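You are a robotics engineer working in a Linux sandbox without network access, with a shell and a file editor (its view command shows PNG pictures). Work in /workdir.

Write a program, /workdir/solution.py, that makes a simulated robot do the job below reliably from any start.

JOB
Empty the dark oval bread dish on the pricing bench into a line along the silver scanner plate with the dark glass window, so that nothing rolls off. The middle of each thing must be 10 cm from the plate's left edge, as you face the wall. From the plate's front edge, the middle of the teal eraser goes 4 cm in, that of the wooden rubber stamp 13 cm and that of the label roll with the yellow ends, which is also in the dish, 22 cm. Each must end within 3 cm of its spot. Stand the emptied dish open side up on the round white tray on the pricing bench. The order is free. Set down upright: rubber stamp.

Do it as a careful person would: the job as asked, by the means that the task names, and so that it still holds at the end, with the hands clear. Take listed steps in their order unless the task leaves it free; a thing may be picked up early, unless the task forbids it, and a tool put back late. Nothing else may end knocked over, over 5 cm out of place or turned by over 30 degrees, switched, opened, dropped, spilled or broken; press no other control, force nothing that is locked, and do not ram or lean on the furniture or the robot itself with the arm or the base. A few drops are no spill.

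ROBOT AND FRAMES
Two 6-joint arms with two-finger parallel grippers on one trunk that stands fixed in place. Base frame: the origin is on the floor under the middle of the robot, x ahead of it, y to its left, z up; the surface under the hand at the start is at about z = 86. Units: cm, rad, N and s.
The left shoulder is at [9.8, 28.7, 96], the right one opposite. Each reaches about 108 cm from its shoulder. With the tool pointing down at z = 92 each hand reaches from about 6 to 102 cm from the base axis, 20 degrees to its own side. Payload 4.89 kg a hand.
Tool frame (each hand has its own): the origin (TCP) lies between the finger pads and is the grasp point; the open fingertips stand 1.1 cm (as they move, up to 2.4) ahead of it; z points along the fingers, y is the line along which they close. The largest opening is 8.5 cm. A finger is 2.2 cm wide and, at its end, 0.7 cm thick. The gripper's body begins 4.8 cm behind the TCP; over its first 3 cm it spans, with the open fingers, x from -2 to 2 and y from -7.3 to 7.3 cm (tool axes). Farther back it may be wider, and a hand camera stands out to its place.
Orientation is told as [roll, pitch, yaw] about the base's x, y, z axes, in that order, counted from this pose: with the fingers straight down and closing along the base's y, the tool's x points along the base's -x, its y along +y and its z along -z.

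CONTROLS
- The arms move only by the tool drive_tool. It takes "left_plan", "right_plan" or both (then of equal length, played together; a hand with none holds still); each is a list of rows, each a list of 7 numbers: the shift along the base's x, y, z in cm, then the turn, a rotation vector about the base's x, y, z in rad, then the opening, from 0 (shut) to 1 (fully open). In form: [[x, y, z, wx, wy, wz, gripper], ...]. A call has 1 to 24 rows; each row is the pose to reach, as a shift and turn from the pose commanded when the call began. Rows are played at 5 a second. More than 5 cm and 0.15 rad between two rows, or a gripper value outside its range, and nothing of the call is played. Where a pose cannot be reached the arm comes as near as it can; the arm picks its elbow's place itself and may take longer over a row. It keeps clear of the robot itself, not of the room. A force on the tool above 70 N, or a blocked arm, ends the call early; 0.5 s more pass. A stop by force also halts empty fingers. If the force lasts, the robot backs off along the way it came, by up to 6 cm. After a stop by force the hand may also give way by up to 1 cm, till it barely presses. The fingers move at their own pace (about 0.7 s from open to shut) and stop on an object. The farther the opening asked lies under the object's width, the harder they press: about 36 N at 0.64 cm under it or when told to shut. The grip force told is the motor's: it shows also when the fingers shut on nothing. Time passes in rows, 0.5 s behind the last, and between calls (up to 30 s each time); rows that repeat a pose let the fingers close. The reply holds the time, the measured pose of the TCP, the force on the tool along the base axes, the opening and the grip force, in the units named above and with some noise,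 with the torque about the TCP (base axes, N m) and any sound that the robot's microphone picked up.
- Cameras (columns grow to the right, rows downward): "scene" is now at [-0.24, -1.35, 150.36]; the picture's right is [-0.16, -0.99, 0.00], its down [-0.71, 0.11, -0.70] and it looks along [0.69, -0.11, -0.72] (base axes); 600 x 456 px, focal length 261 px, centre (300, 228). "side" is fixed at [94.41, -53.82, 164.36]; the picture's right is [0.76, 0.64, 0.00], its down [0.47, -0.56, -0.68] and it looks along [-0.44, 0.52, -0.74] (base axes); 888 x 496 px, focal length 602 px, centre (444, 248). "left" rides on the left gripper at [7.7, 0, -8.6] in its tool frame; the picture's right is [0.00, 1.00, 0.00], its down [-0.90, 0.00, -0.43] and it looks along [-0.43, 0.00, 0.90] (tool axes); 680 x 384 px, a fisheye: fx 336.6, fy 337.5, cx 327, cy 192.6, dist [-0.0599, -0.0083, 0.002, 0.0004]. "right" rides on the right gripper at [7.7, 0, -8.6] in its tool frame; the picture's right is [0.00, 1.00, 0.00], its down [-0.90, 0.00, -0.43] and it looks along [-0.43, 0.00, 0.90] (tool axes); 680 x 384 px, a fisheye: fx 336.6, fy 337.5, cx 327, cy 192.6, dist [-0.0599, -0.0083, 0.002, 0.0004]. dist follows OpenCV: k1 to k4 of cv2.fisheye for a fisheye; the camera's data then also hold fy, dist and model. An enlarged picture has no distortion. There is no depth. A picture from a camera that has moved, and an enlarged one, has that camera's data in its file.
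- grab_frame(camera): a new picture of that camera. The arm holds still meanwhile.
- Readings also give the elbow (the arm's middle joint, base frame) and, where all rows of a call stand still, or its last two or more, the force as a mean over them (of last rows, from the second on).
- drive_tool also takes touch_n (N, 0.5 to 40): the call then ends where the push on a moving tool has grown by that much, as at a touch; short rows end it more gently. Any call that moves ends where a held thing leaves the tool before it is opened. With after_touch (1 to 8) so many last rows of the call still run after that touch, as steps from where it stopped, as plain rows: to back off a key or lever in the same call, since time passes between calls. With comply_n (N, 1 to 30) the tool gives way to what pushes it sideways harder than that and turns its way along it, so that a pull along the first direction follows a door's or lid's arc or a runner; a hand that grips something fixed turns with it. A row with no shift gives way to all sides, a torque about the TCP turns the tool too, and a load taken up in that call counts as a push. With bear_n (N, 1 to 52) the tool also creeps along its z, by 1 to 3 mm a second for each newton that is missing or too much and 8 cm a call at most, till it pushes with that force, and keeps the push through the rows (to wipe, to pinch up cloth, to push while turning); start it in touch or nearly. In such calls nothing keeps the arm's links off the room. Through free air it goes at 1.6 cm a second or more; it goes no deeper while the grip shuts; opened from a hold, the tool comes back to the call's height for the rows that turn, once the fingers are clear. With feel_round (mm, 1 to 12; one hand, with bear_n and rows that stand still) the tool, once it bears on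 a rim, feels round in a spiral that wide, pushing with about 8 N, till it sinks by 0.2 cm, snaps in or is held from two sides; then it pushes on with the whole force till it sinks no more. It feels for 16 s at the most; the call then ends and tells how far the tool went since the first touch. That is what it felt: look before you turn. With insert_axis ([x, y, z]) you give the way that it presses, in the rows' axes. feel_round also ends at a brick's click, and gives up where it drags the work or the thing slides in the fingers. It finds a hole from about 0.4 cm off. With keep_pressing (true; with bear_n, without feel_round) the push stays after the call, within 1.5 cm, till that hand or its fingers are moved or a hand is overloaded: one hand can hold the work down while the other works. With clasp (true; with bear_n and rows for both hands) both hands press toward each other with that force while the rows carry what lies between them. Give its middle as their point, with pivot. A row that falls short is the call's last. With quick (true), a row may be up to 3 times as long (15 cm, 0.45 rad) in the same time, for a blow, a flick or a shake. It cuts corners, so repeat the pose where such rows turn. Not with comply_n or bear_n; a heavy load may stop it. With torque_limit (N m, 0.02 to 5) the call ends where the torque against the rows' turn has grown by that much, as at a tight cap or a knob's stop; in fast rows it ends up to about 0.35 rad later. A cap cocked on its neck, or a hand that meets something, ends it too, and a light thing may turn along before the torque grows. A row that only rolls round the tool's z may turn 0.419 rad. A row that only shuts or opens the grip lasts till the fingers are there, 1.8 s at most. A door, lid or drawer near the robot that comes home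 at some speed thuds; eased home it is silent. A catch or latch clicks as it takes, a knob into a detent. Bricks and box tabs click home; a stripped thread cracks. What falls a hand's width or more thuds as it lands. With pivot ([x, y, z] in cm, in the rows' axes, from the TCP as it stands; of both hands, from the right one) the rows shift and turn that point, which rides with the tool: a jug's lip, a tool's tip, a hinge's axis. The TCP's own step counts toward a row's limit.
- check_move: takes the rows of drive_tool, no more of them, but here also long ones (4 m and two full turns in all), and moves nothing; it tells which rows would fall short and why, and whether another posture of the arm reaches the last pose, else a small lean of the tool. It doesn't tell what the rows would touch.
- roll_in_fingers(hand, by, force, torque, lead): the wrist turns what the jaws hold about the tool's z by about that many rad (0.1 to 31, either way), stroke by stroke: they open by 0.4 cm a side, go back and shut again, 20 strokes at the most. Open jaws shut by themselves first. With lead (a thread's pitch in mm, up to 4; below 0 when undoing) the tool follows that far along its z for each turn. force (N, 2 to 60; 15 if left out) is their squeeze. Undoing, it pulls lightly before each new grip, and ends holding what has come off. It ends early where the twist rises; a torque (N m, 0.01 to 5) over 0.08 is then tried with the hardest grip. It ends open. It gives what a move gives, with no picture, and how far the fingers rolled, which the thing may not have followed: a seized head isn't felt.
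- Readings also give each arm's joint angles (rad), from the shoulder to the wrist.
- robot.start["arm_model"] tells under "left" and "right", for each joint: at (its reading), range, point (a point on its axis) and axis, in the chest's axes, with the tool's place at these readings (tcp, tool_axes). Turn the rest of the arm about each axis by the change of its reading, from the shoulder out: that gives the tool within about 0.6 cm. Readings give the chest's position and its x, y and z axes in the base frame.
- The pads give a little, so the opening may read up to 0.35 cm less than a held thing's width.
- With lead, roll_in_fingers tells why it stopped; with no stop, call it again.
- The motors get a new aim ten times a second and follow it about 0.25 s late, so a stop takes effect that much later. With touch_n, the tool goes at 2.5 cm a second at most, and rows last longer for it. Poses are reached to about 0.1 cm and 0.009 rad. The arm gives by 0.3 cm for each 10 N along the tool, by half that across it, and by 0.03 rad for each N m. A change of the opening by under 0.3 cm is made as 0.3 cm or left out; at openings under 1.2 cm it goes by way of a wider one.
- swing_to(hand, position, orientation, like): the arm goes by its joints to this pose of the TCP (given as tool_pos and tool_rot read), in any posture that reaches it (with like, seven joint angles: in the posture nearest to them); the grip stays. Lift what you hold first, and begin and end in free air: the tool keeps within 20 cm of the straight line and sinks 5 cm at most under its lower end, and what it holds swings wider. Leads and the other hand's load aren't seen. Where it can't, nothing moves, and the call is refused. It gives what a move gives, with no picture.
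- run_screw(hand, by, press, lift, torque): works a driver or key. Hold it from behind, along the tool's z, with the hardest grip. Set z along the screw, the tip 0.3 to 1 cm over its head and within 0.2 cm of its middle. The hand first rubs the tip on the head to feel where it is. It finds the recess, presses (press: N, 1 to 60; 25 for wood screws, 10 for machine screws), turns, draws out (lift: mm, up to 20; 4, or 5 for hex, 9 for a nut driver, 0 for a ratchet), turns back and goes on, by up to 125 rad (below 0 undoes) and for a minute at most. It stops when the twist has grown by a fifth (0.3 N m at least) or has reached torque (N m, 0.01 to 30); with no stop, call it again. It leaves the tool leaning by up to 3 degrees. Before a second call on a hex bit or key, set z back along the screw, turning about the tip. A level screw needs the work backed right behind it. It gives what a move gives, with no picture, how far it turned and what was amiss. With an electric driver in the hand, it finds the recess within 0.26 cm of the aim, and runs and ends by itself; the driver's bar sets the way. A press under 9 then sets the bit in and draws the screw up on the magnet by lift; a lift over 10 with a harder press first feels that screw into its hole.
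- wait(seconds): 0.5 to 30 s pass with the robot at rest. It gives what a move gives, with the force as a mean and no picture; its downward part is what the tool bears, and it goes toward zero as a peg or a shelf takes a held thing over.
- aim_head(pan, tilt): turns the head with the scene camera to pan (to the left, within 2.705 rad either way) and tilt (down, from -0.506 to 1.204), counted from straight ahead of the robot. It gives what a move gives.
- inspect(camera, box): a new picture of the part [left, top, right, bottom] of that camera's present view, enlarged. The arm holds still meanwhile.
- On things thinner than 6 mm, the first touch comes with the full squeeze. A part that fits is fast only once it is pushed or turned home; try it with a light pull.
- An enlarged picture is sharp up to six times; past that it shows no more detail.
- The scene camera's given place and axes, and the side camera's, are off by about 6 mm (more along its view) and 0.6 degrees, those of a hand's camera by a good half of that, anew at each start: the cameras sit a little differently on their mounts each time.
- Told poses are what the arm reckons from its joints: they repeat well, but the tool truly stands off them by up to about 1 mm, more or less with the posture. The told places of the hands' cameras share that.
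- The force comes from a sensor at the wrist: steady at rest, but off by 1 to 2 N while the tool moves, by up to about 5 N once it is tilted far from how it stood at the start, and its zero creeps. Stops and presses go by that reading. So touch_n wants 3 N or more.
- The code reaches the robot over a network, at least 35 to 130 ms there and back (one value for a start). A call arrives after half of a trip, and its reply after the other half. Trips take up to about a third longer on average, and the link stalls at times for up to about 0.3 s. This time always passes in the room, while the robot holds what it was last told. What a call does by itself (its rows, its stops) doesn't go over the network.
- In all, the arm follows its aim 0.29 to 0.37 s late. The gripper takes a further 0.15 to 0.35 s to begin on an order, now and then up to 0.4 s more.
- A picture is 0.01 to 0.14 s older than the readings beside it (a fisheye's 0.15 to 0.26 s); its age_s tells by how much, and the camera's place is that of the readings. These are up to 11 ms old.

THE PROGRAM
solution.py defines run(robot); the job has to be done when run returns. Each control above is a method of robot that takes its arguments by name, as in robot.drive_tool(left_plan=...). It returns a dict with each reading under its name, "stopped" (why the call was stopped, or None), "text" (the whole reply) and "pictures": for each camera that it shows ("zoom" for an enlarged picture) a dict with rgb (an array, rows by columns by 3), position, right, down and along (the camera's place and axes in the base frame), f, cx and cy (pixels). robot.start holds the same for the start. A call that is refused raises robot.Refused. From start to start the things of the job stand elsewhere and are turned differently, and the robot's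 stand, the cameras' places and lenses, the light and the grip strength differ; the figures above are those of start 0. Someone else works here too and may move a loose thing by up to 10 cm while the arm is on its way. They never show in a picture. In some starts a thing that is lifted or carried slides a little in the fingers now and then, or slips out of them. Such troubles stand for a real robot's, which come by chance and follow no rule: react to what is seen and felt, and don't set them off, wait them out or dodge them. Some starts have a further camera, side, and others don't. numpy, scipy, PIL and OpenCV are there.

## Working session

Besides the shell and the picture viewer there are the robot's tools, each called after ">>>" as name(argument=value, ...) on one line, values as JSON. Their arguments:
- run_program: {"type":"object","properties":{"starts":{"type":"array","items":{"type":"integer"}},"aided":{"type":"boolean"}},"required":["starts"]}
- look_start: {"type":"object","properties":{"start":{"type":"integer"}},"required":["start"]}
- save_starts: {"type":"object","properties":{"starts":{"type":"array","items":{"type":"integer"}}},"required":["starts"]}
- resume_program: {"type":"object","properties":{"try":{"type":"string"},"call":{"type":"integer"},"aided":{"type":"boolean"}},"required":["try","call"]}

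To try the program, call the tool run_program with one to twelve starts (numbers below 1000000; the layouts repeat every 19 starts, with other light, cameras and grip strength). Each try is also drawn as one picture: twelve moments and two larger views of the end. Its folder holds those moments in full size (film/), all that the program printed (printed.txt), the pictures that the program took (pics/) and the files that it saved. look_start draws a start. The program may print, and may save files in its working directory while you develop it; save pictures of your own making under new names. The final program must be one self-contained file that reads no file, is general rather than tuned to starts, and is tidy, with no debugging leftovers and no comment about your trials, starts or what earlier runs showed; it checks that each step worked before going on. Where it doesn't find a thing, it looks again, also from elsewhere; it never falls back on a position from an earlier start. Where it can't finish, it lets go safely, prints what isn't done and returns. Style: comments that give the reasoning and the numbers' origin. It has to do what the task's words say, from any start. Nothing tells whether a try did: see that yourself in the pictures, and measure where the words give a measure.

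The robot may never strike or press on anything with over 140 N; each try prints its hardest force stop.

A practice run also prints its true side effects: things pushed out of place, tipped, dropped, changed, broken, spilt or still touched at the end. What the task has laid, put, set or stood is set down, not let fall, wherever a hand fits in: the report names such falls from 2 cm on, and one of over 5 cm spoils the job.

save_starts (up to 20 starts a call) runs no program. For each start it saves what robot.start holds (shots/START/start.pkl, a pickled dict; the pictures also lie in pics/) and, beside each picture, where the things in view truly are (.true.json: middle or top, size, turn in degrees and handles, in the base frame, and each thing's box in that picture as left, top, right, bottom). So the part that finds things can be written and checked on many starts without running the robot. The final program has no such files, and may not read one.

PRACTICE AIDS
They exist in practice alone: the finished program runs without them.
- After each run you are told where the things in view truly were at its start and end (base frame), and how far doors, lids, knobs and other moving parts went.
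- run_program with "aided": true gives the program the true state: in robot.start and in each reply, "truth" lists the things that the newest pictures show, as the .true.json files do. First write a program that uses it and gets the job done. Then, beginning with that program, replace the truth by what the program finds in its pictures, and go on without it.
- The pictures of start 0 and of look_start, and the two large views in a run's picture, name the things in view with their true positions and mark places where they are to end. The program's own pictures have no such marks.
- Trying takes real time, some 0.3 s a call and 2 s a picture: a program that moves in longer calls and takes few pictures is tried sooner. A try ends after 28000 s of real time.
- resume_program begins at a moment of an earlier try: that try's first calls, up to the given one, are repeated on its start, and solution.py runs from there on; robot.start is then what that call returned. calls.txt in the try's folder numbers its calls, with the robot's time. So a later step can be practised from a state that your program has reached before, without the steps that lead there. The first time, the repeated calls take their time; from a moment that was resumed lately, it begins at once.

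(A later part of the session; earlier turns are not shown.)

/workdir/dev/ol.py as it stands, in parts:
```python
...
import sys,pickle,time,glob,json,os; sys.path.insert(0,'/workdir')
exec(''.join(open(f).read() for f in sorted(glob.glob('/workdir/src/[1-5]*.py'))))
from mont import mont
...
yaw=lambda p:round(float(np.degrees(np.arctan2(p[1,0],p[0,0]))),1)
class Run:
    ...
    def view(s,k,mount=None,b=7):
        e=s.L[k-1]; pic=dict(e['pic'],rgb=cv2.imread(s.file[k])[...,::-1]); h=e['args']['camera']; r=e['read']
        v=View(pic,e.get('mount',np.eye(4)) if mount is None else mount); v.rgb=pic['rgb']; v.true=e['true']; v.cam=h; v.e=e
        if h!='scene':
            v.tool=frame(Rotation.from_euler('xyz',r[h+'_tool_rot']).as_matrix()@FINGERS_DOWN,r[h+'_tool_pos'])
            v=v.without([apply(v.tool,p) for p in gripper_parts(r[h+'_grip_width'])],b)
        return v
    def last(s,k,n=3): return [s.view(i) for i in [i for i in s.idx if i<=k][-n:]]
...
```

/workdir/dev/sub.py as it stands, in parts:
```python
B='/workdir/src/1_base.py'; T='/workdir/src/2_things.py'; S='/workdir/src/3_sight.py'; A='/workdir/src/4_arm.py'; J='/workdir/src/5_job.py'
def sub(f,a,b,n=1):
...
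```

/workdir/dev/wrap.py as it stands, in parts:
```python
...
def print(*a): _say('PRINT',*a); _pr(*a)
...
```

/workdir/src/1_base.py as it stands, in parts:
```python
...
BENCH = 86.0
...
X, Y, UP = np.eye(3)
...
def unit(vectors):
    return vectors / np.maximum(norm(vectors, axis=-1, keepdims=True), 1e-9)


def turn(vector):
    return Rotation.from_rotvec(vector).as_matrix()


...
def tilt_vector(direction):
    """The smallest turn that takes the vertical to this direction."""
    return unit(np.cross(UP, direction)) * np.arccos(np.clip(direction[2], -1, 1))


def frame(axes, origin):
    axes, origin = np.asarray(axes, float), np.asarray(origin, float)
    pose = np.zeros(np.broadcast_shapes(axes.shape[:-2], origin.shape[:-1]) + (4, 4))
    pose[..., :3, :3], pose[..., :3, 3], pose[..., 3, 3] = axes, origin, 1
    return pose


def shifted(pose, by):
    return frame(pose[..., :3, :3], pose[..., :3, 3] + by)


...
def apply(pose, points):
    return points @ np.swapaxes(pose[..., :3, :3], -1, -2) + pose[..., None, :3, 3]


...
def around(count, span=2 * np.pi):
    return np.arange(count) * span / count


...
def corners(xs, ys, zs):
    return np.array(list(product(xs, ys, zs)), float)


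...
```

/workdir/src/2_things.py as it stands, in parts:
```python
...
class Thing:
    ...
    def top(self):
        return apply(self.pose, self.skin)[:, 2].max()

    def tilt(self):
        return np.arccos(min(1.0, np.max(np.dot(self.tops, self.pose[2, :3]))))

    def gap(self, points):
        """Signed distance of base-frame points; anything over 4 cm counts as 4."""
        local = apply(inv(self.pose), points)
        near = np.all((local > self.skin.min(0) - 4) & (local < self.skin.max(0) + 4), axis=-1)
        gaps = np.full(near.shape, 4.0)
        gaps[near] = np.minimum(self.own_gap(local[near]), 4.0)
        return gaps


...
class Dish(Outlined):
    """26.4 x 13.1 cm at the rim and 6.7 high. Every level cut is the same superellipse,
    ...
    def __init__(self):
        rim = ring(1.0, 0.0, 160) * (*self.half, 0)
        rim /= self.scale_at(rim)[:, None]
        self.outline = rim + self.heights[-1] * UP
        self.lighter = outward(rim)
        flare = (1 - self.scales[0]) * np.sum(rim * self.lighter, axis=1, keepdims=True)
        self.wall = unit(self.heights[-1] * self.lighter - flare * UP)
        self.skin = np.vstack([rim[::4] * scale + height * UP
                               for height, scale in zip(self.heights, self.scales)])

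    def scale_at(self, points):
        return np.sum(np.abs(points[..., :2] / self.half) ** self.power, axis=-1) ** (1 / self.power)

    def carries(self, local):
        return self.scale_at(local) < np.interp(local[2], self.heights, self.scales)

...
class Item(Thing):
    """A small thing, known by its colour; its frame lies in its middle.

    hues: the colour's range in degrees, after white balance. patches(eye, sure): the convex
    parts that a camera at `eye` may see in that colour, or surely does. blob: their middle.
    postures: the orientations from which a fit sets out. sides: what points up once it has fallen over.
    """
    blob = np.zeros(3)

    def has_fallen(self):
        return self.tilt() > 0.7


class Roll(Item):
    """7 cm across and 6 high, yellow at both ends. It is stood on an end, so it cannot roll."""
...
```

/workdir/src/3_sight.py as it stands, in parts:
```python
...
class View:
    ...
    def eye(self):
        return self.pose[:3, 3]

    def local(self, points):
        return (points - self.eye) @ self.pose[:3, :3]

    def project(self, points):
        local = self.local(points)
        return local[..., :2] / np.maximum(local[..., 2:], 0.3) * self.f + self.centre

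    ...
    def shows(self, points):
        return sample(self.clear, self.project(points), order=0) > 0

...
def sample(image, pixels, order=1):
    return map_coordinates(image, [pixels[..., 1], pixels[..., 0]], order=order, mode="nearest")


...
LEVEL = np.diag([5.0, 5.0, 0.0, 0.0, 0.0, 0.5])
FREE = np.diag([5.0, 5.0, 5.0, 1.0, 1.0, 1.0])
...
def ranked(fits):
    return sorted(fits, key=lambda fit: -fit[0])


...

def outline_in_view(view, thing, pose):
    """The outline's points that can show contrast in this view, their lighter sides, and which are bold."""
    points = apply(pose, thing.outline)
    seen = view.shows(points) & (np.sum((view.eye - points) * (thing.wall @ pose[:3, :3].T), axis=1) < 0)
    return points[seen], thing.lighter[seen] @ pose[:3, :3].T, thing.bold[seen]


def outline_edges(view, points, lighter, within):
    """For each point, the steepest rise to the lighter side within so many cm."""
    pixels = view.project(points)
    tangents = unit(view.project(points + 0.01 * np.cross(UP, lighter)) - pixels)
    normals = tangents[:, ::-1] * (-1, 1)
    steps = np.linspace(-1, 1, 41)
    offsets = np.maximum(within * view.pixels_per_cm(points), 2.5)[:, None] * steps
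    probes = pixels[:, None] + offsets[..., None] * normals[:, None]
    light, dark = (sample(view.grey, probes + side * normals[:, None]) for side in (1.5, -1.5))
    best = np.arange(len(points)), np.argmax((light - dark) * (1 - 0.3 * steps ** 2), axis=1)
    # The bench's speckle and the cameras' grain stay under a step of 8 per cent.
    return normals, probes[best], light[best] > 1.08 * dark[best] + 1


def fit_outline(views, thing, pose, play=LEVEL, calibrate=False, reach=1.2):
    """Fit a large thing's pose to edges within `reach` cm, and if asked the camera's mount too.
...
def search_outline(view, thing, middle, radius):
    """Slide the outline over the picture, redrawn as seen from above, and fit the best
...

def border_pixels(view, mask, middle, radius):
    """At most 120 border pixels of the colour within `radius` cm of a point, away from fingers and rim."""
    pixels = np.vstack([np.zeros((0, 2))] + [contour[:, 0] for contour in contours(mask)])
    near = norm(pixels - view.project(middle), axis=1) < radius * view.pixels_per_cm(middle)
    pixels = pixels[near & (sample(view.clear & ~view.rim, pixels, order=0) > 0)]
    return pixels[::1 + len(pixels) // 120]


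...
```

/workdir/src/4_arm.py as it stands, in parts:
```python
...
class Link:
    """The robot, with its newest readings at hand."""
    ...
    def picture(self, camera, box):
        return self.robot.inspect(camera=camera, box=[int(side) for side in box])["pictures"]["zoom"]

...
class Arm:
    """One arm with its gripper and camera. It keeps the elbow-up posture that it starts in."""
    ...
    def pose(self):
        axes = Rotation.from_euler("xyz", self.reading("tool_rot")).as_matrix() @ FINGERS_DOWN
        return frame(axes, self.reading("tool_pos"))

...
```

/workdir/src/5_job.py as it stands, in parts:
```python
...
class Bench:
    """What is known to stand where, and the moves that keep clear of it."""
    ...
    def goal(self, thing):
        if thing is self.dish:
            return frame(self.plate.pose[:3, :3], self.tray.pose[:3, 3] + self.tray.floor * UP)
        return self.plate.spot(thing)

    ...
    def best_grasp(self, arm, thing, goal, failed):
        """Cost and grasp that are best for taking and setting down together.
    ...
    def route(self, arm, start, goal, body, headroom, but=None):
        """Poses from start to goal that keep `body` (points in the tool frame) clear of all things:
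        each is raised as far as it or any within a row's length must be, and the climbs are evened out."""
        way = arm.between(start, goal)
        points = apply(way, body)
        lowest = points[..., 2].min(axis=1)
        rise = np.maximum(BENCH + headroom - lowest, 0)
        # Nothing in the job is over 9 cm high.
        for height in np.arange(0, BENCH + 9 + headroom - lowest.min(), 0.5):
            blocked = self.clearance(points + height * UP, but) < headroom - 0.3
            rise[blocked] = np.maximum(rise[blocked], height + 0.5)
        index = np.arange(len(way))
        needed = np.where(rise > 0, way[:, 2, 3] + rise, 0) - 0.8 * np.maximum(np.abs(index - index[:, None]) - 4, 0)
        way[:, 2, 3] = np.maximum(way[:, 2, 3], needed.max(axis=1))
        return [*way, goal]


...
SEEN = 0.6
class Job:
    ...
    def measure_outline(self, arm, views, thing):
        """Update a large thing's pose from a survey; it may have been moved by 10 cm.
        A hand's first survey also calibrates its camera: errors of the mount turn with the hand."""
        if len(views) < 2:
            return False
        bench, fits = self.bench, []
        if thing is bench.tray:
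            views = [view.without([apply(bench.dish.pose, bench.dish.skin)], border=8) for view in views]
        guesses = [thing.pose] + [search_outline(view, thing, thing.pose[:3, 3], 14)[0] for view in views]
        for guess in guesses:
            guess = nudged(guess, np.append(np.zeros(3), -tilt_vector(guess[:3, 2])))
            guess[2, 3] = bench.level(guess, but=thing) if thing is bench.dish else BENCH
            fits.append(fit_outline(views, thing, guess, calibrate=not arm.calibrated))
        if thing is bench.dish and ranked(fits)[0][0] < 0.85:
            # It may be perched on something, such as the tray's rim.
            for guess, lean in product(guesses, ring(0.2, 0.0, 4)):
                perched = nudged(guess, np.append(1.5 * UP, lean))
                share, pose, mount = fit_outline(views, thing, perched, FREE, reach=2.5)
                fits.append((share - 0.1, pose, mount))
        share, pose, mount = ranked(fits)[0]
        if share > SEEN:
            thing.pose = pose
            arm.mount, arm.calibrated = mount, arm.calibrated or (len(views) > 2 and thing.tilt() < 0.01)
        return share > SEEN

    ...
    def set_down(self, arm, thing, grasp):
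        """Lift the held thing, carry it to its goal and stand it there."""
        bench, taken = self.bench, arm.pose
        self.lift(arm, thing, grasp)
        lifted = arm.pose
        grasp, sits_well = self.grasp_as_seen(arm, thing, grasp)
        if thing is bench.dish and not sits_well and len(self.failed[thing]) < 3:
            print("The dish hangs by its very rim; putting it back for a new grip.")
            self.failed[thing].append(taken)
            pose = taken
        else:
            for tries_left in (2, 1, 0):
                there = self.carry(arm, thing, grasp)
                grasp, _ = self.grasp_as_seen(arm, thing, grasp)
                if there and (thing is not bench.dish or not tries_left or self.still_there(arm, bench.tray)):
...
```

View /workdir/runs/025_start33/film.png

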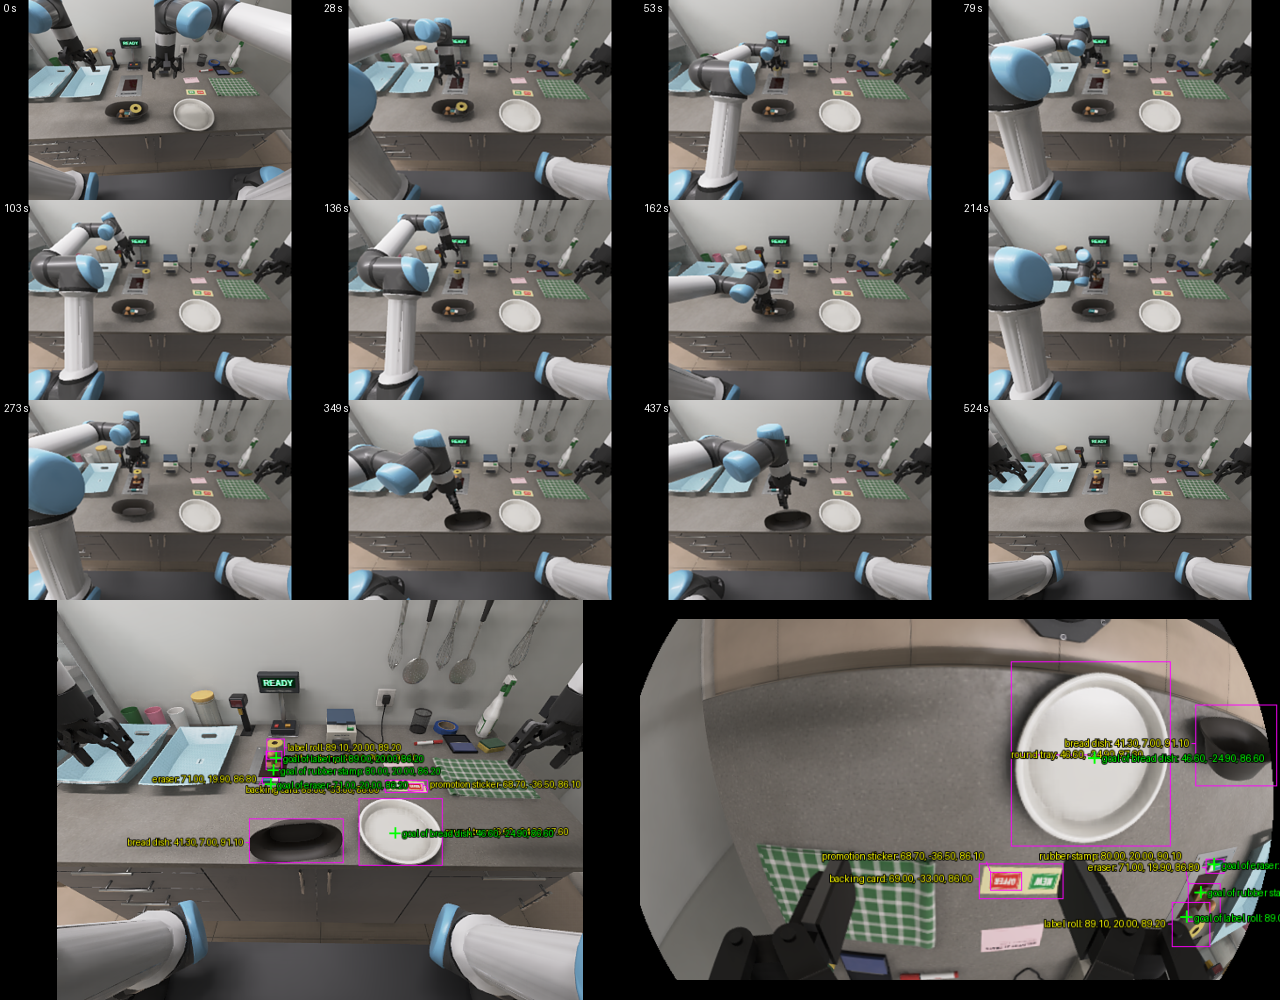

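```bash
cd /workdir && grep -c "leant\|hardest press" runs/025_*/log.txt; grep -n "best_grasp left bread" runs/025_start33/log.txt | head -2; sed -n '/best_grasp left bread/,$p' runs/025_start33/log.txt | cut -c1-230 | head -30; grep -l "dish slipped\|hangs by" runs/*/printed.txt; cat dev/drop.py
```

```text
runs/025_start11/log.txt:0
runs/025_start26/log.txt:0
runs/025_start33/log.txt:0
runs/025_start5/log.txt:0
112:[ 305.8 #162] best_grasp left bread dish cost 0.39 own 0.00 open 3.2 rpy [ 0.46 -0.   -1.56] at [0.   6.13 5.79] (0.0s)
[ 305.8 #162] best_grasp left bread dish cost 0.39 own 0.00 open 3.2 rpy [ 0.46 -0.   -1.56] at [0.   6.13 5.79] (0.0s)
[ 305.8 #162] best_grasp right bread dish cost 0.43 own 0.00 open 3.2 rpy [-0.46  0.    1.58] at [0.   6.13 5.79] (0.0s)
[ 313.8 #166]   outline bread dish 0.94 [49.06 17.04 86.  ] yaw 91 tilt 0 ERR [ 0.06  0.04 -0.  ] (true yaw -90.0 tilt 0)
[ 313.8 #166] still_there bread dish True (0.1s)
[ 318.6 #167]     drive left 5.0  [42.86, 16.86, 91.81] F [-0.3, 0.4, 2.3] w 3.23 
[ 321.1 #168] take left bread dish True w 0.38 gf 29.3 F [0.7, 0.8, 3.9] rot [0.461, 0.002, -1.557] (0.1s)
[ 323.1 #169]       TRUE bread dish [48.8, 17.0, 89.4] -> [48.8, 17.0, 98.0] -89.0 0
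[ 323.1 #170] grasp_as_seen bread dish same 1 [48.97 16.95 94.69] yaw 91 tilt 0 ERR [ 0.18 -0.05  0.09] (true yaw -89.0 tilt 0) w 0.38 rot [0.457, 0.0, -1.557] (0.1s)
[ 325.1 #171]       TRUE bread dish [48.8, 17.0, 98.0] -> [41.4, 6.9, 91.1] -84.0 70
[ 325.1 #171]     drive left None stopped in row 7 (left hand): the held thing left the tool; the commanded pose is now the measured one [41.64, -4.28, 100.61] F [0.0, 0.9, 2.0] w 0.0 
[ 325.1 #171] PRINT The bread dish slipped; looking for it.
[ 339.5 #178] measure_outline False right 3 bread dish [47.77 -4.17 94.82] yaw 91 tilt 0 ERR [  6.47 -11.19   7.12] (true yaw -84.0 tilt 70) mount [-0.36 -0.32  0.08] share 0.24/20 (1.3s)
[ 344.6 #180] find_roughly 
         bread dish [38.82  6.81 86.  ] yaw 94 tilt 0 ERR [-2.48 -0.19 -1.7 ] (true yaw -84.0 tilt 70) (0.9s)
[ 355.8 #186] measure_outline False left 3 bread dish [38.82  6.81 86.  ] yaw 94 tilt 0 ERR [-2.48 -0.19 -1.7 ] (true yaw -84.0 tilt 70) mount [ 0.13 -0.26  0.33] share 0.26/20 (1.3s)
[ 360.9 #188] find_roughly 
         bread dish [38.84  6.81 86.  ] yaw 94 tilt 0 ERR [-2.46 -0.19 -1.7 ] (true yaw -84.0 tilt 70) (0.8s)
[ 373.8 #194] measure_outline False left 3 bread dish [38.84  6.81 86.  ] yaw 94 tilt 0 ERR [-2.46 -0.19 -1.7 ] (true yaw -84.0 tilt 70) mount [ 0.13 -0.26  0.33] share 0.19/20 (1.4s)
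[ 379.2 #196] find_roughly 
         bread dish [38.86  6.81 86.  ] yaw 94 tilt 0 ERR [-2.44 -0.19 -1.7 ] (true yaw -84.0 tilt 70) (0.8s)
[ 379.2 #196] PRINT Left for now: cannot measure the bread dish.
[ 390.6 #202] look_for_items 
         label roll [89.17 20.09 89.2 ] yaw 136 tilt 0 ERR [0.07 0.09 0.  ] (true yaw -102.0 tilt 0)
         rubber stamp [80.07 19.95 90.1 ] yaw 91 tilt 0 ERR [ 0.07 -0.05  0.  ] (true yaw -90.0 tilt 0)
         eraser [71.   19.74 86.8 ] yaw 91 tilt 0 ERR [ 0.   -0.16  0.  ] (true yaw -90.0 tilt 0) (1.7s)
[ 402.6 #208] measure_outline False left 3 bread dish [38.86  6.81 86.  ] yaw 94 tilt 0 ERR [-2.44 -0.19 -1.7 ] (true yaw -84.0 tilt 70) mount [ 0.13 -0.26  0.33] share 0.22/20 (1.4s)
[ 407.4 #210] find_roughly 
         bread dish [38.84  6.81 86.  ] yaw 94 tilt 0 ERR [-2.46 -0.19 -1.7 ] (true yaw -84.0 tilt 70) (0.9s)
[ 418.6 #216] measure_outline False left 3 bread dish [38.84  6.81 86.  ] yaw 94 tilt 0 ERR [-2.46 -0.19 -1.7 ] (true yaw -84.0 tilt 70) mount [ 0.13 -0.26  0.33] share 0.28/20 (1.5s)
[ 423.9 #218] find_roughly 
runs/011_start4/printed.txt
runs/011_start6/printed.txt
runs/011_start7/printed.txt
runs/011_start8/printed.txt
runs/012_start14/printed.txt
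runs/013_start6/printed.txt
runs/013_start7/printed.txt
runs/013_start8/printed.txt
runs/014_start11/printed.txt
runs/014_start9/printed.txt
runs/022_start33/printed.txt
runs/025_start33/printed.txt

# ---- test only: let each thing fall once, at a random point of its carry
_rng=np.random.default_rng(int(_tm.time()*1000)%100000)
_DROP={n:1 for n in _N[:4]}
_oc=Job.carry
def _carry(s,arm,thing,*a,**k):
    if _DROP.get(thing.name,0)<=0: return _oc(s,arm,thing,*a,**k)
    _DROP[thing.name]-=1; od=s.link.do
    def do(c,**kw):
        del s.link.do
        key=arm.name+'_plan'; rows=kw[key]; r=int(_rng.integers(0,len(rows)-3)); rows=rows[:r+3]+[rows[r+2]]*2
        rows=[x[:6]+[1.0 if i>=r else x[6]] for i,x in enumerate(rows)]
        od(c,**{key:rows[:24]}); arm.grip(0.0); _say('PRINT injected drop',thing.name,r,len(kw[key])); return 'the held thing left the tool'
    s.link.do=do
    return _oc(s,arm,thing,*a,**k)
Job.carry=_carry
```

```bash
cd /workdir && export OMP_NUM_THREADS=1 OPENBLAS_NUM_THREADS=1 && sed -n '/best_grasp left bread/,$p' runs/022_start33/log.txt | grep "TRUE\|PRINT" | cut -c1-160 | head -8; sed -n 20,40p dev/ol.py; cat mont.py; cat > dev/t12.py <<'E'
from ol import *
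R=Run('25_33'); d=Dish(); sides=(turn(0.34*X)@Y,turn(-0.34*X)@-Y); ims=[]
def lay(guess,side,off):
    axes=guess[:3,:3]@turn(-tilt_vector(side))
    p=frame(axes,guess[:3,3]-axes@(3.3*UP)+off*guess[:3,1]); p[2,3]=BENCH-np.min(d.skin@side); return p
for k,g in ((178,[47.77,-4.17]),(186,[38.82,6.81]),(194,[38.84,6.81])):
    vs=R.last(k); d.pose=frame(turn(1.6*UP),[*g,86])
    guesses=[d.pose]+[search_outline(v,d,d.pose[:3,3],14)[0] for v in vs]
    res=[]
    for gi,gs in enumerate(guesses):
        print(k,'guess',gs[:2,3],yaw(gs))
        for si,side in enumerate(sides):
            for reach in (2.5,4,6):
                s,p,_=fit_outline(vs,d,lay(gs,side,0),LEVEL,reach=reach); res.append((s,p))
                print('     ',si,reach,round(s,2),apply(p,3.35*UP[None])[0],yaw(p),p[:3,2])
    s,p=ranked(res)[0]
    for v in vs:
        im=v.rgb.copy(); pts,_,_=outline_in_view(v,d,p)
        for q in v.project(apply(p,d.skin)): cv2.circle(im,tuple(int(x) for x in q),1,(0,160,255),-1)
        for q in v.project(pts): cv2.circle(im,tuple(int(x) for x in q),2,(255,0,0),-1)
        ims.append(cv2.resize(im,(480,int(480*im.shape[0]/im.shape[1]))))
h=min(i.shape[0] for i in ims); ims=[i[:h] for i in ims]
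cv2.imwrite('v/tipped.png',np.vstack([np.hstack(ims[i:i+3]) for i in (0,3,6)])[...,::-1])
E
python3 dev/t12.py
```

```text
[ 383.6 #200]       TRUE bread dish [48.8, 17.0, 89.4] -> [50.0, 15.9, 90.8] -90.0 16
[ 383.6 #200] PRINT The bread dish slipped; looking for it.
[ 386.1 #201]       TRUE bread dish [50.0, 15.9, 90.8] -> [51.2, 15.1, 89.4] -98.0 0
[ 424.9 #221]       TRUE bread dish [51.1, 15.2, 89.4] -> [51.1, 15.2, 97.9] -97.0 1
[ 428.6 #223]       TRUE bread dish [51.1, 15.2, 97.9] -> [46.4, -24.9, 98.3] -90.0 1
[ 433.3 #226]       TRUE bread dish [46.4, -24.8, 98.3] -> [46.4, -24.8, 89.8] -89.0 1
[ 473.2 #243] PRINT Done: all four things were seen in their places.
    def last(s,k,n=3): return [s.view(i) for i in [i for i in s.idx if i<=k][-n:]]
def overlay(v,it,pose,half=5.0,size=330,raw=False):
    c=v.project(pose[:3,3]); r=half*v.pixels_per_cm(pose[:3,3]); z=size/(2*r)
    M=np.array([[z,0,(r-c[0])*z],[0,z,(r-c[1])*z]]); w=lambda a,f=cv2.INTER_CUBIC:cv2.warpAffine(a,M,(size,size),flags=f)
    im=w(v.rgb[...,::-1].copy()); im=np.clip(im*(1.4),0,255).astype(np.uint8)
    if raw: return im
    cl=w(v.clear,cv2.INTER_NEAREST); im[cl==0,0]=np.minimum(im[cl==0,0].astype(int)+50,255)
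    cv2.drawContours(im,contours(w(v.mask(it,pose[:3,3]),cv2.INTER_NEAREST)),-1,(0,255,0),1)
    for p in patches_in_base(v,it,pose,False): cv2.polylines(im,[cv2.convexHull(np.rint(v.project(p)@M[:,:2].T+M[:,2]).astype(np.int32))],True,(255,0,255),1)
    return im
def truepose(v,it,tilt=False):
    t=v.true[it.name]; return frame(turn(np.radians(t['yaw']+(180 if isinstance(it,Eraser) else 0))*UP),t['centre'])
import sys,cv2,numpy as np
def mont(files,cols,scale,out):
    ims=[cv2.imread(f) if isinstance(f,str) else f for f in files]
    h=max(i.shape[0] for i in ims); w=max(i.shape[1] for i in ims)
    rows=(len(ims)+cols-1)//cols
    M=np.zeros((rows*h,cols*w,3),np.uint8)
    for k,i in enumerate(ims):
        M[k//cols*h:k//cols*h+i.shape[0],k%cols*w:k%cols*w+i.shape[1]]=i
    M=cv2.resize(M,None,fx=scale,fy=scale,interpolation=cv2.INTER_AREA if scale<1 else cv2.INTER_CUBIC)
    cv2.imwrite(out,M)
if __name__=='__main__':
    mont(sys.argv[4:],int(sys.argv[2]),float(sys.argv[3]),sys.argv[1])
178 guess [47.77 -4.17] 91.7
      0 2.5 0.0 [ 40.51 -10.79  91.09] 179.8 [0.   0.94 0.33]
      0 4 0.01 [43.23 -2.4  91.09] 112.9 [0.87 0.37 0.33]
      0 6 0.02 [42.22 -1.65 91.09] 107.2 [0.9  0.28 0.33]
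      1 2.5 0.02 [45.63 -1.67 91.09] 95.4 [-0.94 -0.09  0.33]
      1 4 0.07 [44.47  0.53 91.09] 81.1 [-0.93  0.15  0.33]
      1 6 0.32 [42.17  0.08 91.09] 99.4 [-0.93 -0.15  0.33]
178 guess [ 32.38 -19.13] 103.8
      0 2.5 0.02 [ 30.3  -20.28  91.09] 88.5 [ 0.94 -0.02  0.33]
      0 4 0.08 [ 29.56 -20.37  91.09] 71.0 [ 0.89 -0.31  0.33]
      0 6 0.07 [ 29.48 -20.63  91.09] 69.7 [ 0.88 -0.33  0.33]
      1 2.5 0.01 [ 31.85 -19.13  91.09] 119.4 [-0.82 -0.46  0.33]
      1 4 0.02 [ 31.91 -19.14  91.09] 120.0 [-0.82 -0.47  0.33]
      1 6 0.01 [ 45.92 -25.79  91.09] 160.5 [-0.32 -0.89  0.33]
178 guess [38.1   1.24] 45.3
      0 2.5 0.05 [39.14 -0.04 91.09] 62.9 [ 0.84 -0.43  0.33]
      0 4 0.07 [38.61 -1.27 91.09] 61.4 [ 0.83 -0.45  0.33]
      0 6 0.03 [37.83 -3.14 91.09] 60.6 [ 0.82 -0.46  0.33]
      1 2.5 0.03 [37.25  1.44 91.09] 42.1 [-0.63  0.7   0.33]
      1 4 0.03 [37.24  1.58 91.09] 43.4 [-0.65  0.69  0.33]
      1 6 0.1 [40.56  2.83 91.09] 84.8 [-0.94  0.09  0.33]
178 guess [38.76  9.69] 101.2
      0 2.5 0.08 [39.68 13.16 91.09] 111.0 [0.88 0.34 0.33]
      0 4 0.05 [38.91 15.2  91.09] 118.6 [0.83 0.45 0.33]
      0 6 0.07 [39.34 14.21 91.09] 115.3 [0.85 0.4  0.33]
      1 2.5 0.63 [41.18  6.91 91.09] 96.6 [-0.94 -0.11  0.33]
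      1 4 0.57 [41.16  7.05 91.09] 97.2 [-0.94 -0.12  0.33]
      1 6 0.58 [41.16  7.06 91.09] 97.2 [-0.94 -0.12  0.33]
186 guess [38.82  6.81] 91.7
      0 2.5 0.04 [39.05  6.5  91.09] 103.8 [0.92 0.22 0.33]
      0 4 0.03 [41.17  5.25 91.09] 86.6 [ 0.94 -0.06  0.33]
      0 6 0.04 [41.81  4.21 91.09] 76.2 [ 0.92 -0.22  0.33]
      1 2.5 0.13 [40.25  6.41 91.09] 89.5 [-0.94  0.01  0.33]
      1 4 0.76 [41.25  6.94 91.09] 96.9 [-0.94 -0.11  0.33]
      1 6 0.75 [41.26  6.92 91.09] 96.8 [-0.94 -0.11  0.33]
186 guess [38.92  3.58] 83.7
      0 2.5 0.06 [40.51  2.49 91.09] 76.1 [ 0.92 -0.23  0.33]
      0 4 0.08 [41.21  2.43 91.09] 77.0 [ 0.92 -0.21  0.33]
      0 6 0.05 [42.18  1.89 91.09] 68.6 [ 0.88 -0.34  0.33]
      1 2.5 0.14 [38.76  4.48 91.09] 75.4 [-0.91  0.24  0.33]
      1 4 0.13 [38.79  4.47 91.09] 75.3 [-0.91  0.24  0.33]
      1 6 0.7 [41.25  6.95 91.09] 96.9 [-0.94 -0.11  0.33]
186 guess [25.32 -1.54] 58.8
      0 2.5 0.03 [23.98 -3.04 91.09] 32.9 [ 0.51 -0.79  0.33]
      0 4 0.04 [23.65 -3.64 91.09] 31.1 [ 0.49 -0.81  0.33]
      0 6 0.02 [22.99 -3.17 91.09] 15.4 [ 0.25 -0.91  0.33]
      1 2.5 0.0 [24.88 -5.23 91.09] 98.3 [-0.93 -0.14  0.33]
      1 4 0.0 [24.87 -7.03 91.09] 97.2 [-0.94 -0.12  0.33]
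      1 6 0.0 [24.9  -6.49 91.09] 97.0 [-0.94 -0.12  0.33]
186 guess [38.75  4.42] 80.9
      0 2.5 0.02 [39.69  3.6  91.09] 71.1 [ 0.89 -0.31  0.33]
      0 4 0.07 [41.18  2.88 91.09] 81.5 [ 0.93 -0.14  0.33]
      0 6 0.06 [42.19  2.48 91.09] 71.6 [ 0.89 -0.3   0.33]
      1 2.5 0.09 [38.57  5.23 91.09] 76.1 [-0.92  0.23  0.33]
      1 4 0.11 [38.68  4.94 91.09] 76.5 [-0.92  0.22  0.33]
      1 6 0.59 [41.24  6.98 91.09] 97.1 [-0.94 -0.12  0.33]
194 guess [38.84  6.81] 91.7
      0 2.5 0.05 [37.4   6.42 91.09] 91.1 [0.94 0.02 0.33]
      0 4 0.09 [42.92  4.01 91.09] 92.6 [0.94 0.04 0.33]
      0 6 0.1 [42.99  3.61 91.09] 93.0 [0.94 0.05 0.33]
      1 2.5 0.29 [40.26  6.74 91.09] 90.9 [-0.94 -0.01  0.33]
      1 4 0.61 [41.23  6.93 91.09] 97.3 [-0.94 -0.12  0.33]
      1 6 0.6 [41.23  6.93 91.09] 97.3 [-0.94 -0.12  0.33]
194 guess [30.06 19.28] 86.1
      0 2.5 0.09 [29.86 19.91 91.09] 89.8 [ 0.94 -0.    0.33]
      0 4 0.11 [29.87 19.92 91.09] 89.7 [ 0.94 -0.    0.33]
      0 6 0.11 [29.86 19.9  91.09] 89.8 [ 0.94 -0.    0.33]
      1 2.5 0.01 [29.94 18.88 91.09] 77.5 [-0.92  0.2   0.33]
      1 4 0.02 [31.6  17.03 91.09] 50.4 [-0.73  0.6   0.33]
      1 6 0.04 [30.52 15.86 91.09] 52.5 [-0.75  0.57  0.33]
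194 guess [40.73  6.88] 97.3
      0 2.5 0.1 [42.84  5.94 91.09] 93.7 [0.94 0.06 0.33]
      0 4 0.08 [42.88  5.37 91.09] 94.7 [0.94 0.08 0.33]
      0 6 0.1 [42.99  3.6  91.09] 93.0 [0.94 0.05 0.33]
      1 2.5 0.66 [41.23  6.94 91.09] 97.4 [-0.94 -0.12  0.33]
      1 4 0.66 [41.23  6.94 91.09] 97.4 [-0.94 -0.12  0.33]
      1 6 0.6 [41.23  6.93 91.09] 97.3 [-0.94 -0.12  0.33]
194 guess [23.39 -6.23] 39.8
      0 2.5 0.0 [22.38 -6.69 91.09] 28.7 [ 0.45 -0.83  0.33]
      0 4 0.0 [22.42 -6.22 91.09] 8.9 [ 0.15 -0.93  0.33]
      0 6 0.0 [22.67 -8.32 91.09] 51.9 [ 0.74 -0.58  0.33]
      1 2.5 0.35 [25.14 -7.57 91.09] 91.2 [-0.94 -0.02  0.33]
      1 4 0.2 [ 25.14 -10.96  91.09] 90.6 [-0.94 -0.01  0.33]
      1 6 0.0 [ 24.29 -12.38  91.09] 68.5 [-0.88  0.35  0.33]
```

View /workdir/v/tipped.png

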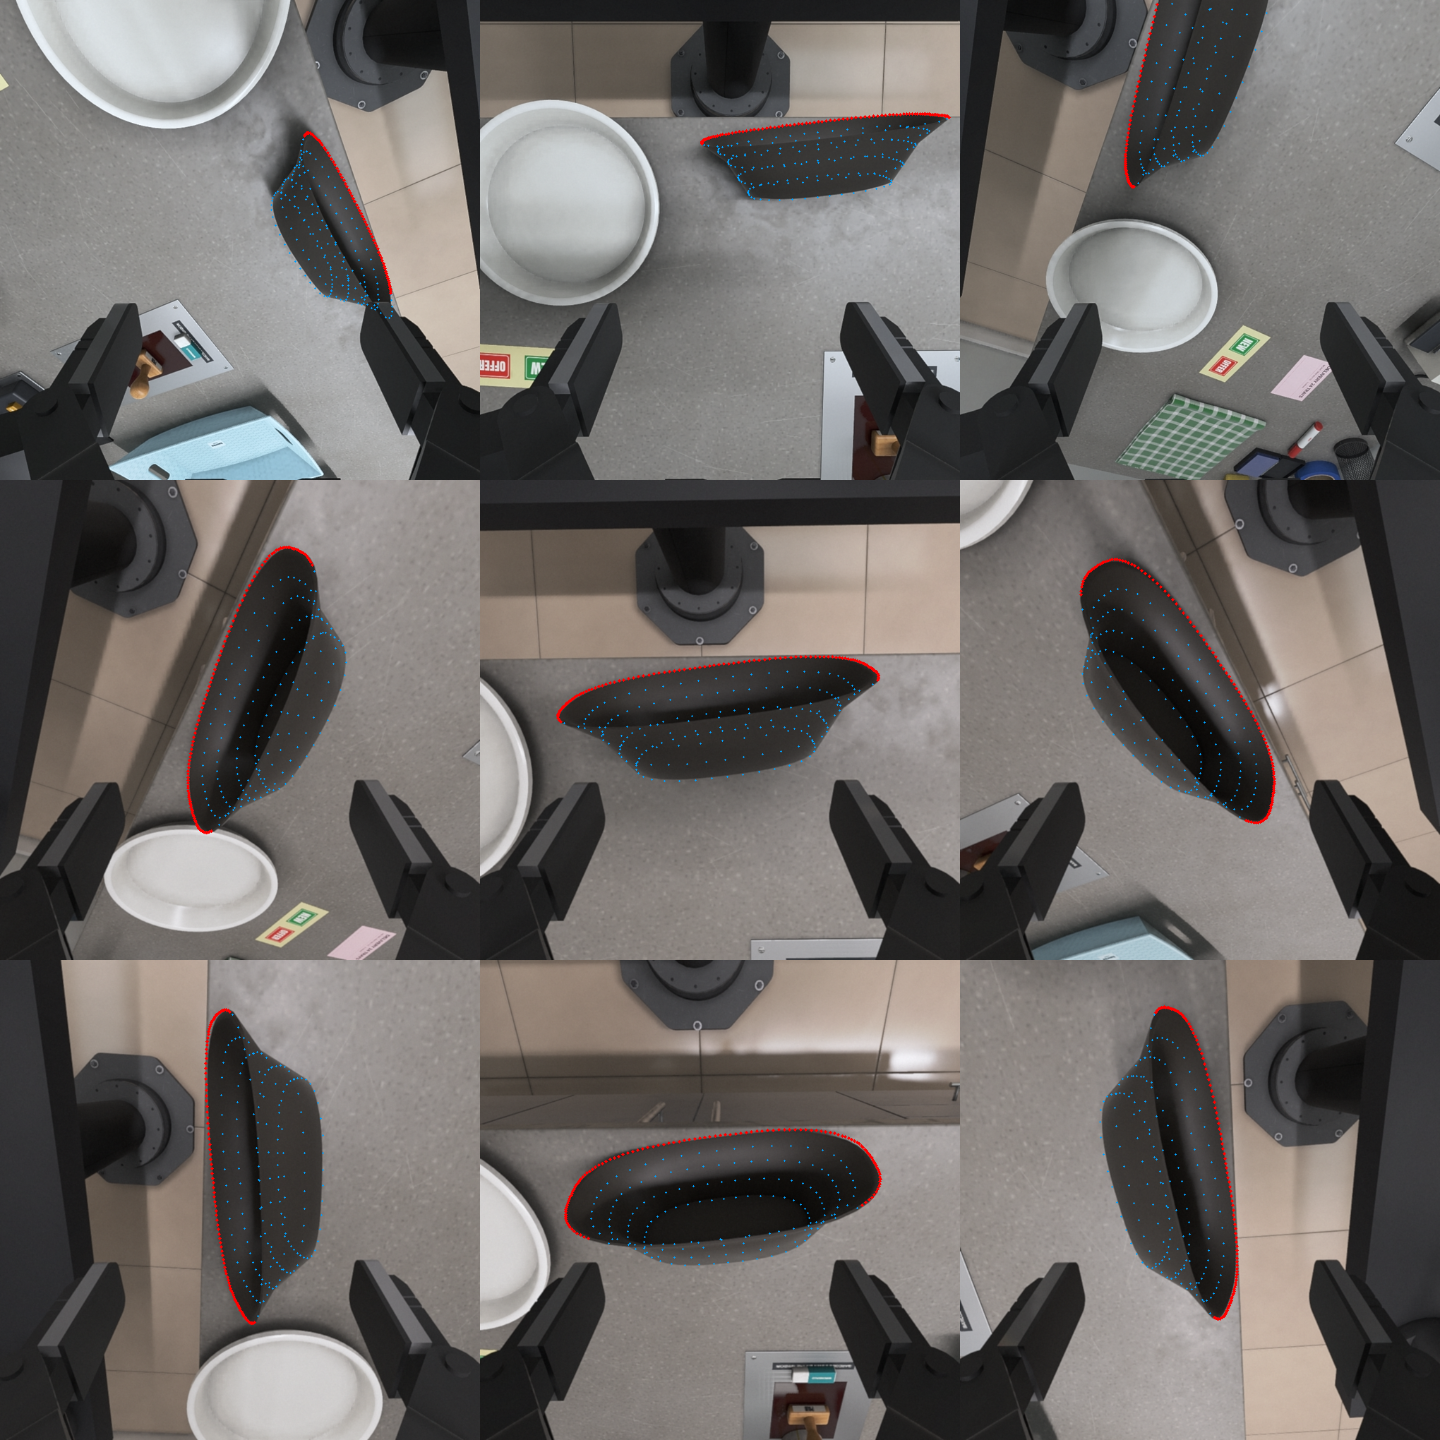

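```bash
cd /workdir && export OMP_NUM_THREADS=1 OPENBLAS_NUM_THREADS=1 && rm -rf src_bak3 && cp -r src src_bak3 && python3 - <<'E'
def sub(p,old,new):
    p='/workdir/src/'+p; s=open(p).read(); assert s.count(old)==1,(old,s.count(old)); open(p,'w').write(s.replace(old,new))
T,S,J='2_things.py','3_sight.py','5_job.py'
sub(T,'''    blob = np.zeros(3)

    def has_fallen(self):
        return self.tilt() > 0.7
''','''    blob = np.zeros(3)
''')
sub(T,'''    def gap(self, points):
''','''    def has_fallen(self):
        return self.tilt() > 0.7

    def gap(self, points):
''')
sub(T,'''                               for height, scale in zip(self.heights, self.scales)])
''','''                               for height, scale in zip(self.heights, self.scales)])
        # Fallen over, it rests on foot and rim of a long side. That pose, from the point under its middle:
        axes = turn(np.arctan2(self.heights[-1], (1 - self.scales[0]) * self.half[1]) * X)
        self.on_side = frame(axes, [0, -np.mean(self.skin @ axes[1]), -np.min(self.skin @ axes[2])])
''')
sub(T,"        return self.scale_at(local) < np.interp(","        return local[2] > -1 and self.scale_at(local) < np.interp(")
s=open('/workdir/src/'+S).read()
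sub(S,s[s.index("def outline_in_view"):s.index("    normals = tangents[:, ::-1]")],'''def outline_in_view(view, thing, pose):
    """The outline's points that can show contrast in this view, their lighter sides, and which are bold.
    From behind, as a fallen dish may be seen, it is the other half of the rim that shows."""
    points = apply(pose, thing.outline)
    rays = (view.eye - points) @ pose[:3, :3]
    seen = view.shows(points) & (np.sum(rays * thing.wall, axis=1) * rays[:, 2] < 0)
    return points[seen], thing.lighter[seen] @ pose[:3, :3].T, thing.bold[seen]


def outline_edges(view, points, lighter, axis, within):
    """For each point of a loop round `axis`, the steepest rise to the lighter side within so many cm."""
    pixels = view.project(points)
    toward = axis * np.sign((view.eye - points[0]) @ axis)
    tangents = unit(view.project(points + 0.01 * np.cross(toward, lighter)) - pixels)
''')
sub(S,"outline_edges(view, points, lighter, within)\n","outline_edges(view, points, lighter, pose[:3, 2], within)\n")
sub(S,'''def border_pixels(''','''def fallen_dish_guesses(views, dish):
    """Of the dish's poses on its side, within 20 cm of where it was, those that cover most dark pixels.
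    It is less than half as light as the bench, which fills most of a picture."""
    steps = np.arange(-20, 21, 2.0)
    places = corners(dish.pose[0, 3] + steps, dish.pose[1, 3] + steps, (BENCH,))
    poses = frame(turn(around(24)[:, None] * UP), places[:, None]).reshape(-1, 4, 4) @ dish.on_side
    points = apply(poses, dish.skin[::3])
    darkness = sum(np.where(view.shows(points), sample(view.grey, view.project(points)) < 0.7 * np.median(view.grey),
                            0.5).mean(axis=1) for view in views)
    return poses[np.argsort(-darkness)[:8]]


def border_pixels(''')
sub(J,'''                fits.append((share - 0.1, pose, mount))
''','''                fits.append((share - 0.1, pose, mount))
        if thing is bench.dish and ranked(fits)[0][0] <= SEEN:
            for guess in fallen_dish_guesses(views, thing):
                share, pose, mount = fit_outline(views, thing, guess, FREE, reach=3.0)
                fits += [(share - 0.15, pose, mount), fit_outline(views, thing, guess, reach=3.0)]
''')
sub(J,'''        # Nothing in the job is over 9 cm high.
        for height in np.arange(0, BENCH + 9 + headroom''','''        # Nothing in the job is over 9 cm high, but for the dish on its side.
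        for height in np.arange(0, max(BENCH + 9, self.dish.top()) + headroom''')
sub(J,'''        if thing is bench.dish and not sits_well and len(self.failed[thing]) < 3:''',
      '''        if thing is bench.dish and not (sits_well or thing.has_fallen()) and len(self.failed[thing]) < 3:''')
E
cat > dev/t12.py <<'E'
from ol import *
from types import SimpleNamespace as NS
R=Run('25_33'); d=Dish()
for k,g in ((178,[47.77,-4.17]),(186,[38.82,6.81]),(194,[38.84,6.81])):
    vs=R.last(k); d.pose=frame(turn(1.6*UP),[*g,86]); t=time.time(); G=fallen_dish_guesses(vs,d); print(k,round(time.time()-t,1),'s')
    for gs in G:
        print('  ',*[(round(float(s),2),apply(p,3.35*UP[None])[0].round(1).tolist(),p[:3,2].round(2).tolist()) for s,p,_ in (fit_outline(vs,d,gs,pl,reach=3.0) for pl in (LEVEL,FREE))])
link=Link(NS(start=pickle.load(open('shots/1/start.pkl','rb')))); arms=[Arm(link,'left'),Arm(link,'right')]
print(' '*14,' '.join('%9d'%a for a in range(0,360,30)))
for px,dx,y in product((76,86),(-8,6),(15,0,-12)):
    b=Bench(); b.plate.pose=frame(np.eye(3),[px,20,86]); b.tray.pose=frame(np.eye(3),[px-33,-38,86]); out=[]
    for o in b.items: o.pose=shifted(b.goal(o),-np.min(o.skin[:,2])*UP)
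    for a in range(0,360,30):
        b.dish.pose=frame(turn(np.radians(a+90)*UP),[px-32+dx,y,86])@b.dish.on_side
        out.append('%4.1f/%4.1f'%tuple(b.best_grasp(r,b.dish,b.goal(b.dish),[])[0] for r in arms))
    print('%3d %4d %4d '%(px,px-32+dx,y),' '.join(out))
E
python3 dev/t12.py
```

```text
178 0.3 s
   (0.83, [41.2, 7.0, 91.1], [-0.93, -0.11, 0.34]) (0.8, [41.3, 6.5, 90.7], [-0.93, -0.13, 0.36])
   (0.8, [41.2, 7.0, 91.1], [-0.93, -0.11, 0.34]) (0.33, [37.7, 8.9, 81.1], [-0.98, -0.01, 0.19])
   (0.52, [41.4, 5.2, 91.1], [-0.93, -0.13, 0.34]) (0.8, [41.6, 5.7, 91.0], [-0.91, -0.15, 0.38])
   (0.82, [41.2, 7.0, 91.1], [-0.93, -0.11, 0.34]) (0.84, [41.3, 6.7, 90.7], [-0.93, -0.12, 0.35])
   (0.34, [40.2, 1.6, 91.1], [-0.94, 0.0, 0.34]) (0.23, [39.8, 4.9, 91.1], [-0.98, 0.05, 0.18])
   (0.1, [36.0, 0.8, 91.1], [-0.55, 0.76, 0.34]) (0.05, [36.8, 0.7, 93.4], [-0.58, 0.72, 0.39])
   (0.82, [41.2, 7.0, 91.1], [-0.93, -0.11, 0.34]) (0.83, [41.2, 6.9, 90.8], [-0.93, -0.11, 0.35])
   (0.2, [40.1, 2.9, 91.1], [-0.94, 0.0, 0.34]) (0.27, [39.3, 3.6, 89.0], [-0.99, 0.04, 0.17])
186 0.3 s
   (0.9, [41.3, 7.0, 91.1], [-0.93, -0.11, 0.34]) (0.31, [40.1, 7.0, 90.4], [-0.94, -0.19, 0.27])
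   (0.1, [41.8, 12.0, 91.1], [0.94, 0.03, 0.34]) (0.03, [42.6, 10.4, 87.7], [0.93, 0.11, 0.34])
   (0.05, [38.5, 12.1, 91.1], [0.87, 0.36, 0.34]) (0.12, [38.6, 11.7, 92.7], [0.63, 0.27, 0.73])
   (0.35, [39.0, 6.4, 91.1], [-0.94, 0.06, 0.34]) (0.34, [39.4, 6.3, 91.7], [-0.98, 0.03, 0.18])
   (0.36, [40.2, 6.6, 91.1], [-0.94, -0.02, 0.34]) (0.28, [39.7, 7.0, 95.4], [-0.99, 0.03, 0.15])
   (0.89, [41.3, 7.0, 91.1], [-0.93, -0.11, 0.34]) (0.27, [39.9, 7.2, 90.4], [-0.96, -0.2, 0.21])
   (0.03, [40.7, 4.3, 91.1], [0.91, 0.25, 0.34]) (0.23, [40.0, 5.0, 91.1], [0.93, 0.25, 0.27])
   (0.07, [40.1, 6.5, 91.1], [0.88, 0.33, 0.34]) (0.25, [40.5, 5.6, 91.2], [0.92, 0.32, 0.24])
194 0.3 s
   (0.87, [41.3, 6.9, 91.1], [-0.93, -0.11, 0.34]) (0.89, [41.3, 6.9, 91.0], [-0.93, -0.11, 0.35])
   (0.06, [40.1, 1.5, 91.1], [0.94, -0.1, 0.34]) (0.21, [42.2, 1.4, 89.4], [0.86, -0.04, 0.51])
   (0.1, [41.8, 3.0, 91.1], [0.92, 0.22, 0.34]) (0.08, [41.7, 3.3, 90.4], [0.85, 0.13, 0.51])
   (0.86, [41.3, 6.9, 91.1], [-0.93, -0.11, 0.34]) (0.89, [41.3, 6.9, 91.0], [-0.93, -0.11, 0.35])
   (0.09, [42.3, 3.0, 91.1], [0.91, 0.25, 0.34]) (0.12, [40.4, 4.0, 91.4], [0.77, 0.07, 0.63])
   (0.18, [38.7, 13.9, 91.1], [0.87, 0.36, 0.34]) (0.2, [38.8, 10.5, 90.9], [0.66, 0.16, 0.73])
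   (0.87, [41.3, 6.9, 91.1], [-0.93, -0.11, 0.34]) (0.89, [41.3, 6.9, 91.0], [-0.93, -0.11, 0.35])
   (0.85, [41.3, 6.9, 91.1], [-0.93, -0.11, 0.34]) (0.36, [41.0, 6.6, 89.1], [-0.94, -0.09, 0.34])
                       0        30        60        90       120       150       180       210       240       270       300       330
 76   36   15   0.9/ 1.1  1.0/ inf  1.0/ inf  1.1/ inf  inf/ 1.0  inf/ 1.0  1.2/ 1.0  1.0/ 1.1  0.9/ 1.0  1.0/ 0.9  1.0/ 0.8  1.0/ 1.0
 76   36    0   0.9/ 1.1  0.9/ 1.1  1.0/ 1.0  1.1/ 1.0  1.2/ 0.9  1.3/ 1.0  1.1/ 1.0  1.0/ 1.1  1.0/ 0.9  1.0/ 0.8  1.0/ 0.9  1.0/ 1.0
 76   36  -12   0.9/ 1.1  0.9/ 1.1  0.9/ 1.0  1.1/ 0.9  1.3/ 0.9  1.3/ 1.0  1.1/ 1.0  1.0/ 1.0  1.0/ 0.9  inf/ 0.8  inf/ 0.9  inf/ 1.0
 76   50   15   1.0/ inf  1.0/ inf  1.0/ inf  1.0/ inf  1.2/ 1.3  1.4/ 1.0  1.2/ 1.0  1.0/ 1.1  0.9/ 1.0  0.9/ 0.9  1.0/ 0.8  1.0/ 1.0
 76   50    0   1.1/ 1.3  0.9/ inf  1.0/ inf  1.0/ 1.0  1.2/ 0.9  1.3/ 1.0  1.2/ 1.0  1.0/ 1.1  0.9/ 0.9  1.0/ 0.8  inf/ 0.9  inf/ 1.0
 76   50  -12   inf/ 1.1  0.9/ 1.1  0.9/ 1.0  1.1/ 0.9  1.3/ 0.9  1.3/ 1.0  1.1/ 1.1  1.0/ 1.0  1.0/ 0.9  inf/ 0.8  inf/ 0.9  inf/ 1.0
 86   46   15   1.1/ inf  1.1/ inf  1.1/ inf  1.2/ inf  1.3/ 1.1  1.4/ 0.9  1.2/ 1.0  1.0/ 1.1  0.9/ 0.9  0.9/ 0.9  1.0/ 0.8  1.1/ 1.0
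 86   46    0   1.1/ 1.1  1.1/ 1.4  1.1/ 1.3  1.2/ 0.9  1.4/ 0.9  1.3/ 1.0  1.1/ 1.0  1.0/ 1.1  0.9/ 0.9  0.9/ 0.8  1.3/ 0.9  1.4/ 1.0
 86   46  -12   inf/ 1.1  1.1/ 1.1  1.1/ 1.0  1.2/ 0.9  1.4/ 0.9  1.3/ 1.0  1.1/ 1.1  1.0/ 1.0  0.9/ 0.9  inf/ 0.8  inf/ 0.9  inf/ 1.0
 86   60   15   1.5/ inf  1.1/ inf  1.1/ inf  1.2/ inf  1.3/ inf  1.4/ 1.0  1.2/ 1.0  1.0/ 1.1  0.9/ 0.9  0.9/ 0.8  1.3/ 0.8  inf/ inf
 86   60    0   inf/ inf  1.2/ inf  1.1/ inf  1.2/ inf  1.4/ 0.9  1.3/ 1.0  1.2/ 1.0  1.0/ 1.0  0.9/ 0.9  inf/ 0.8  inf/ 0.9  inf/ 1.1
 86   60  -12   inf/ inf  inf/ inf  1.1/ 1.4  1.2/ 0.9  1.4/ 0.9  1.3/ 1.0  1.1/ 1.1  1.0/ 1.0  1.4/ 0.9  inf/ 0.8  inf/ 0.9  inf/ 1.0
```

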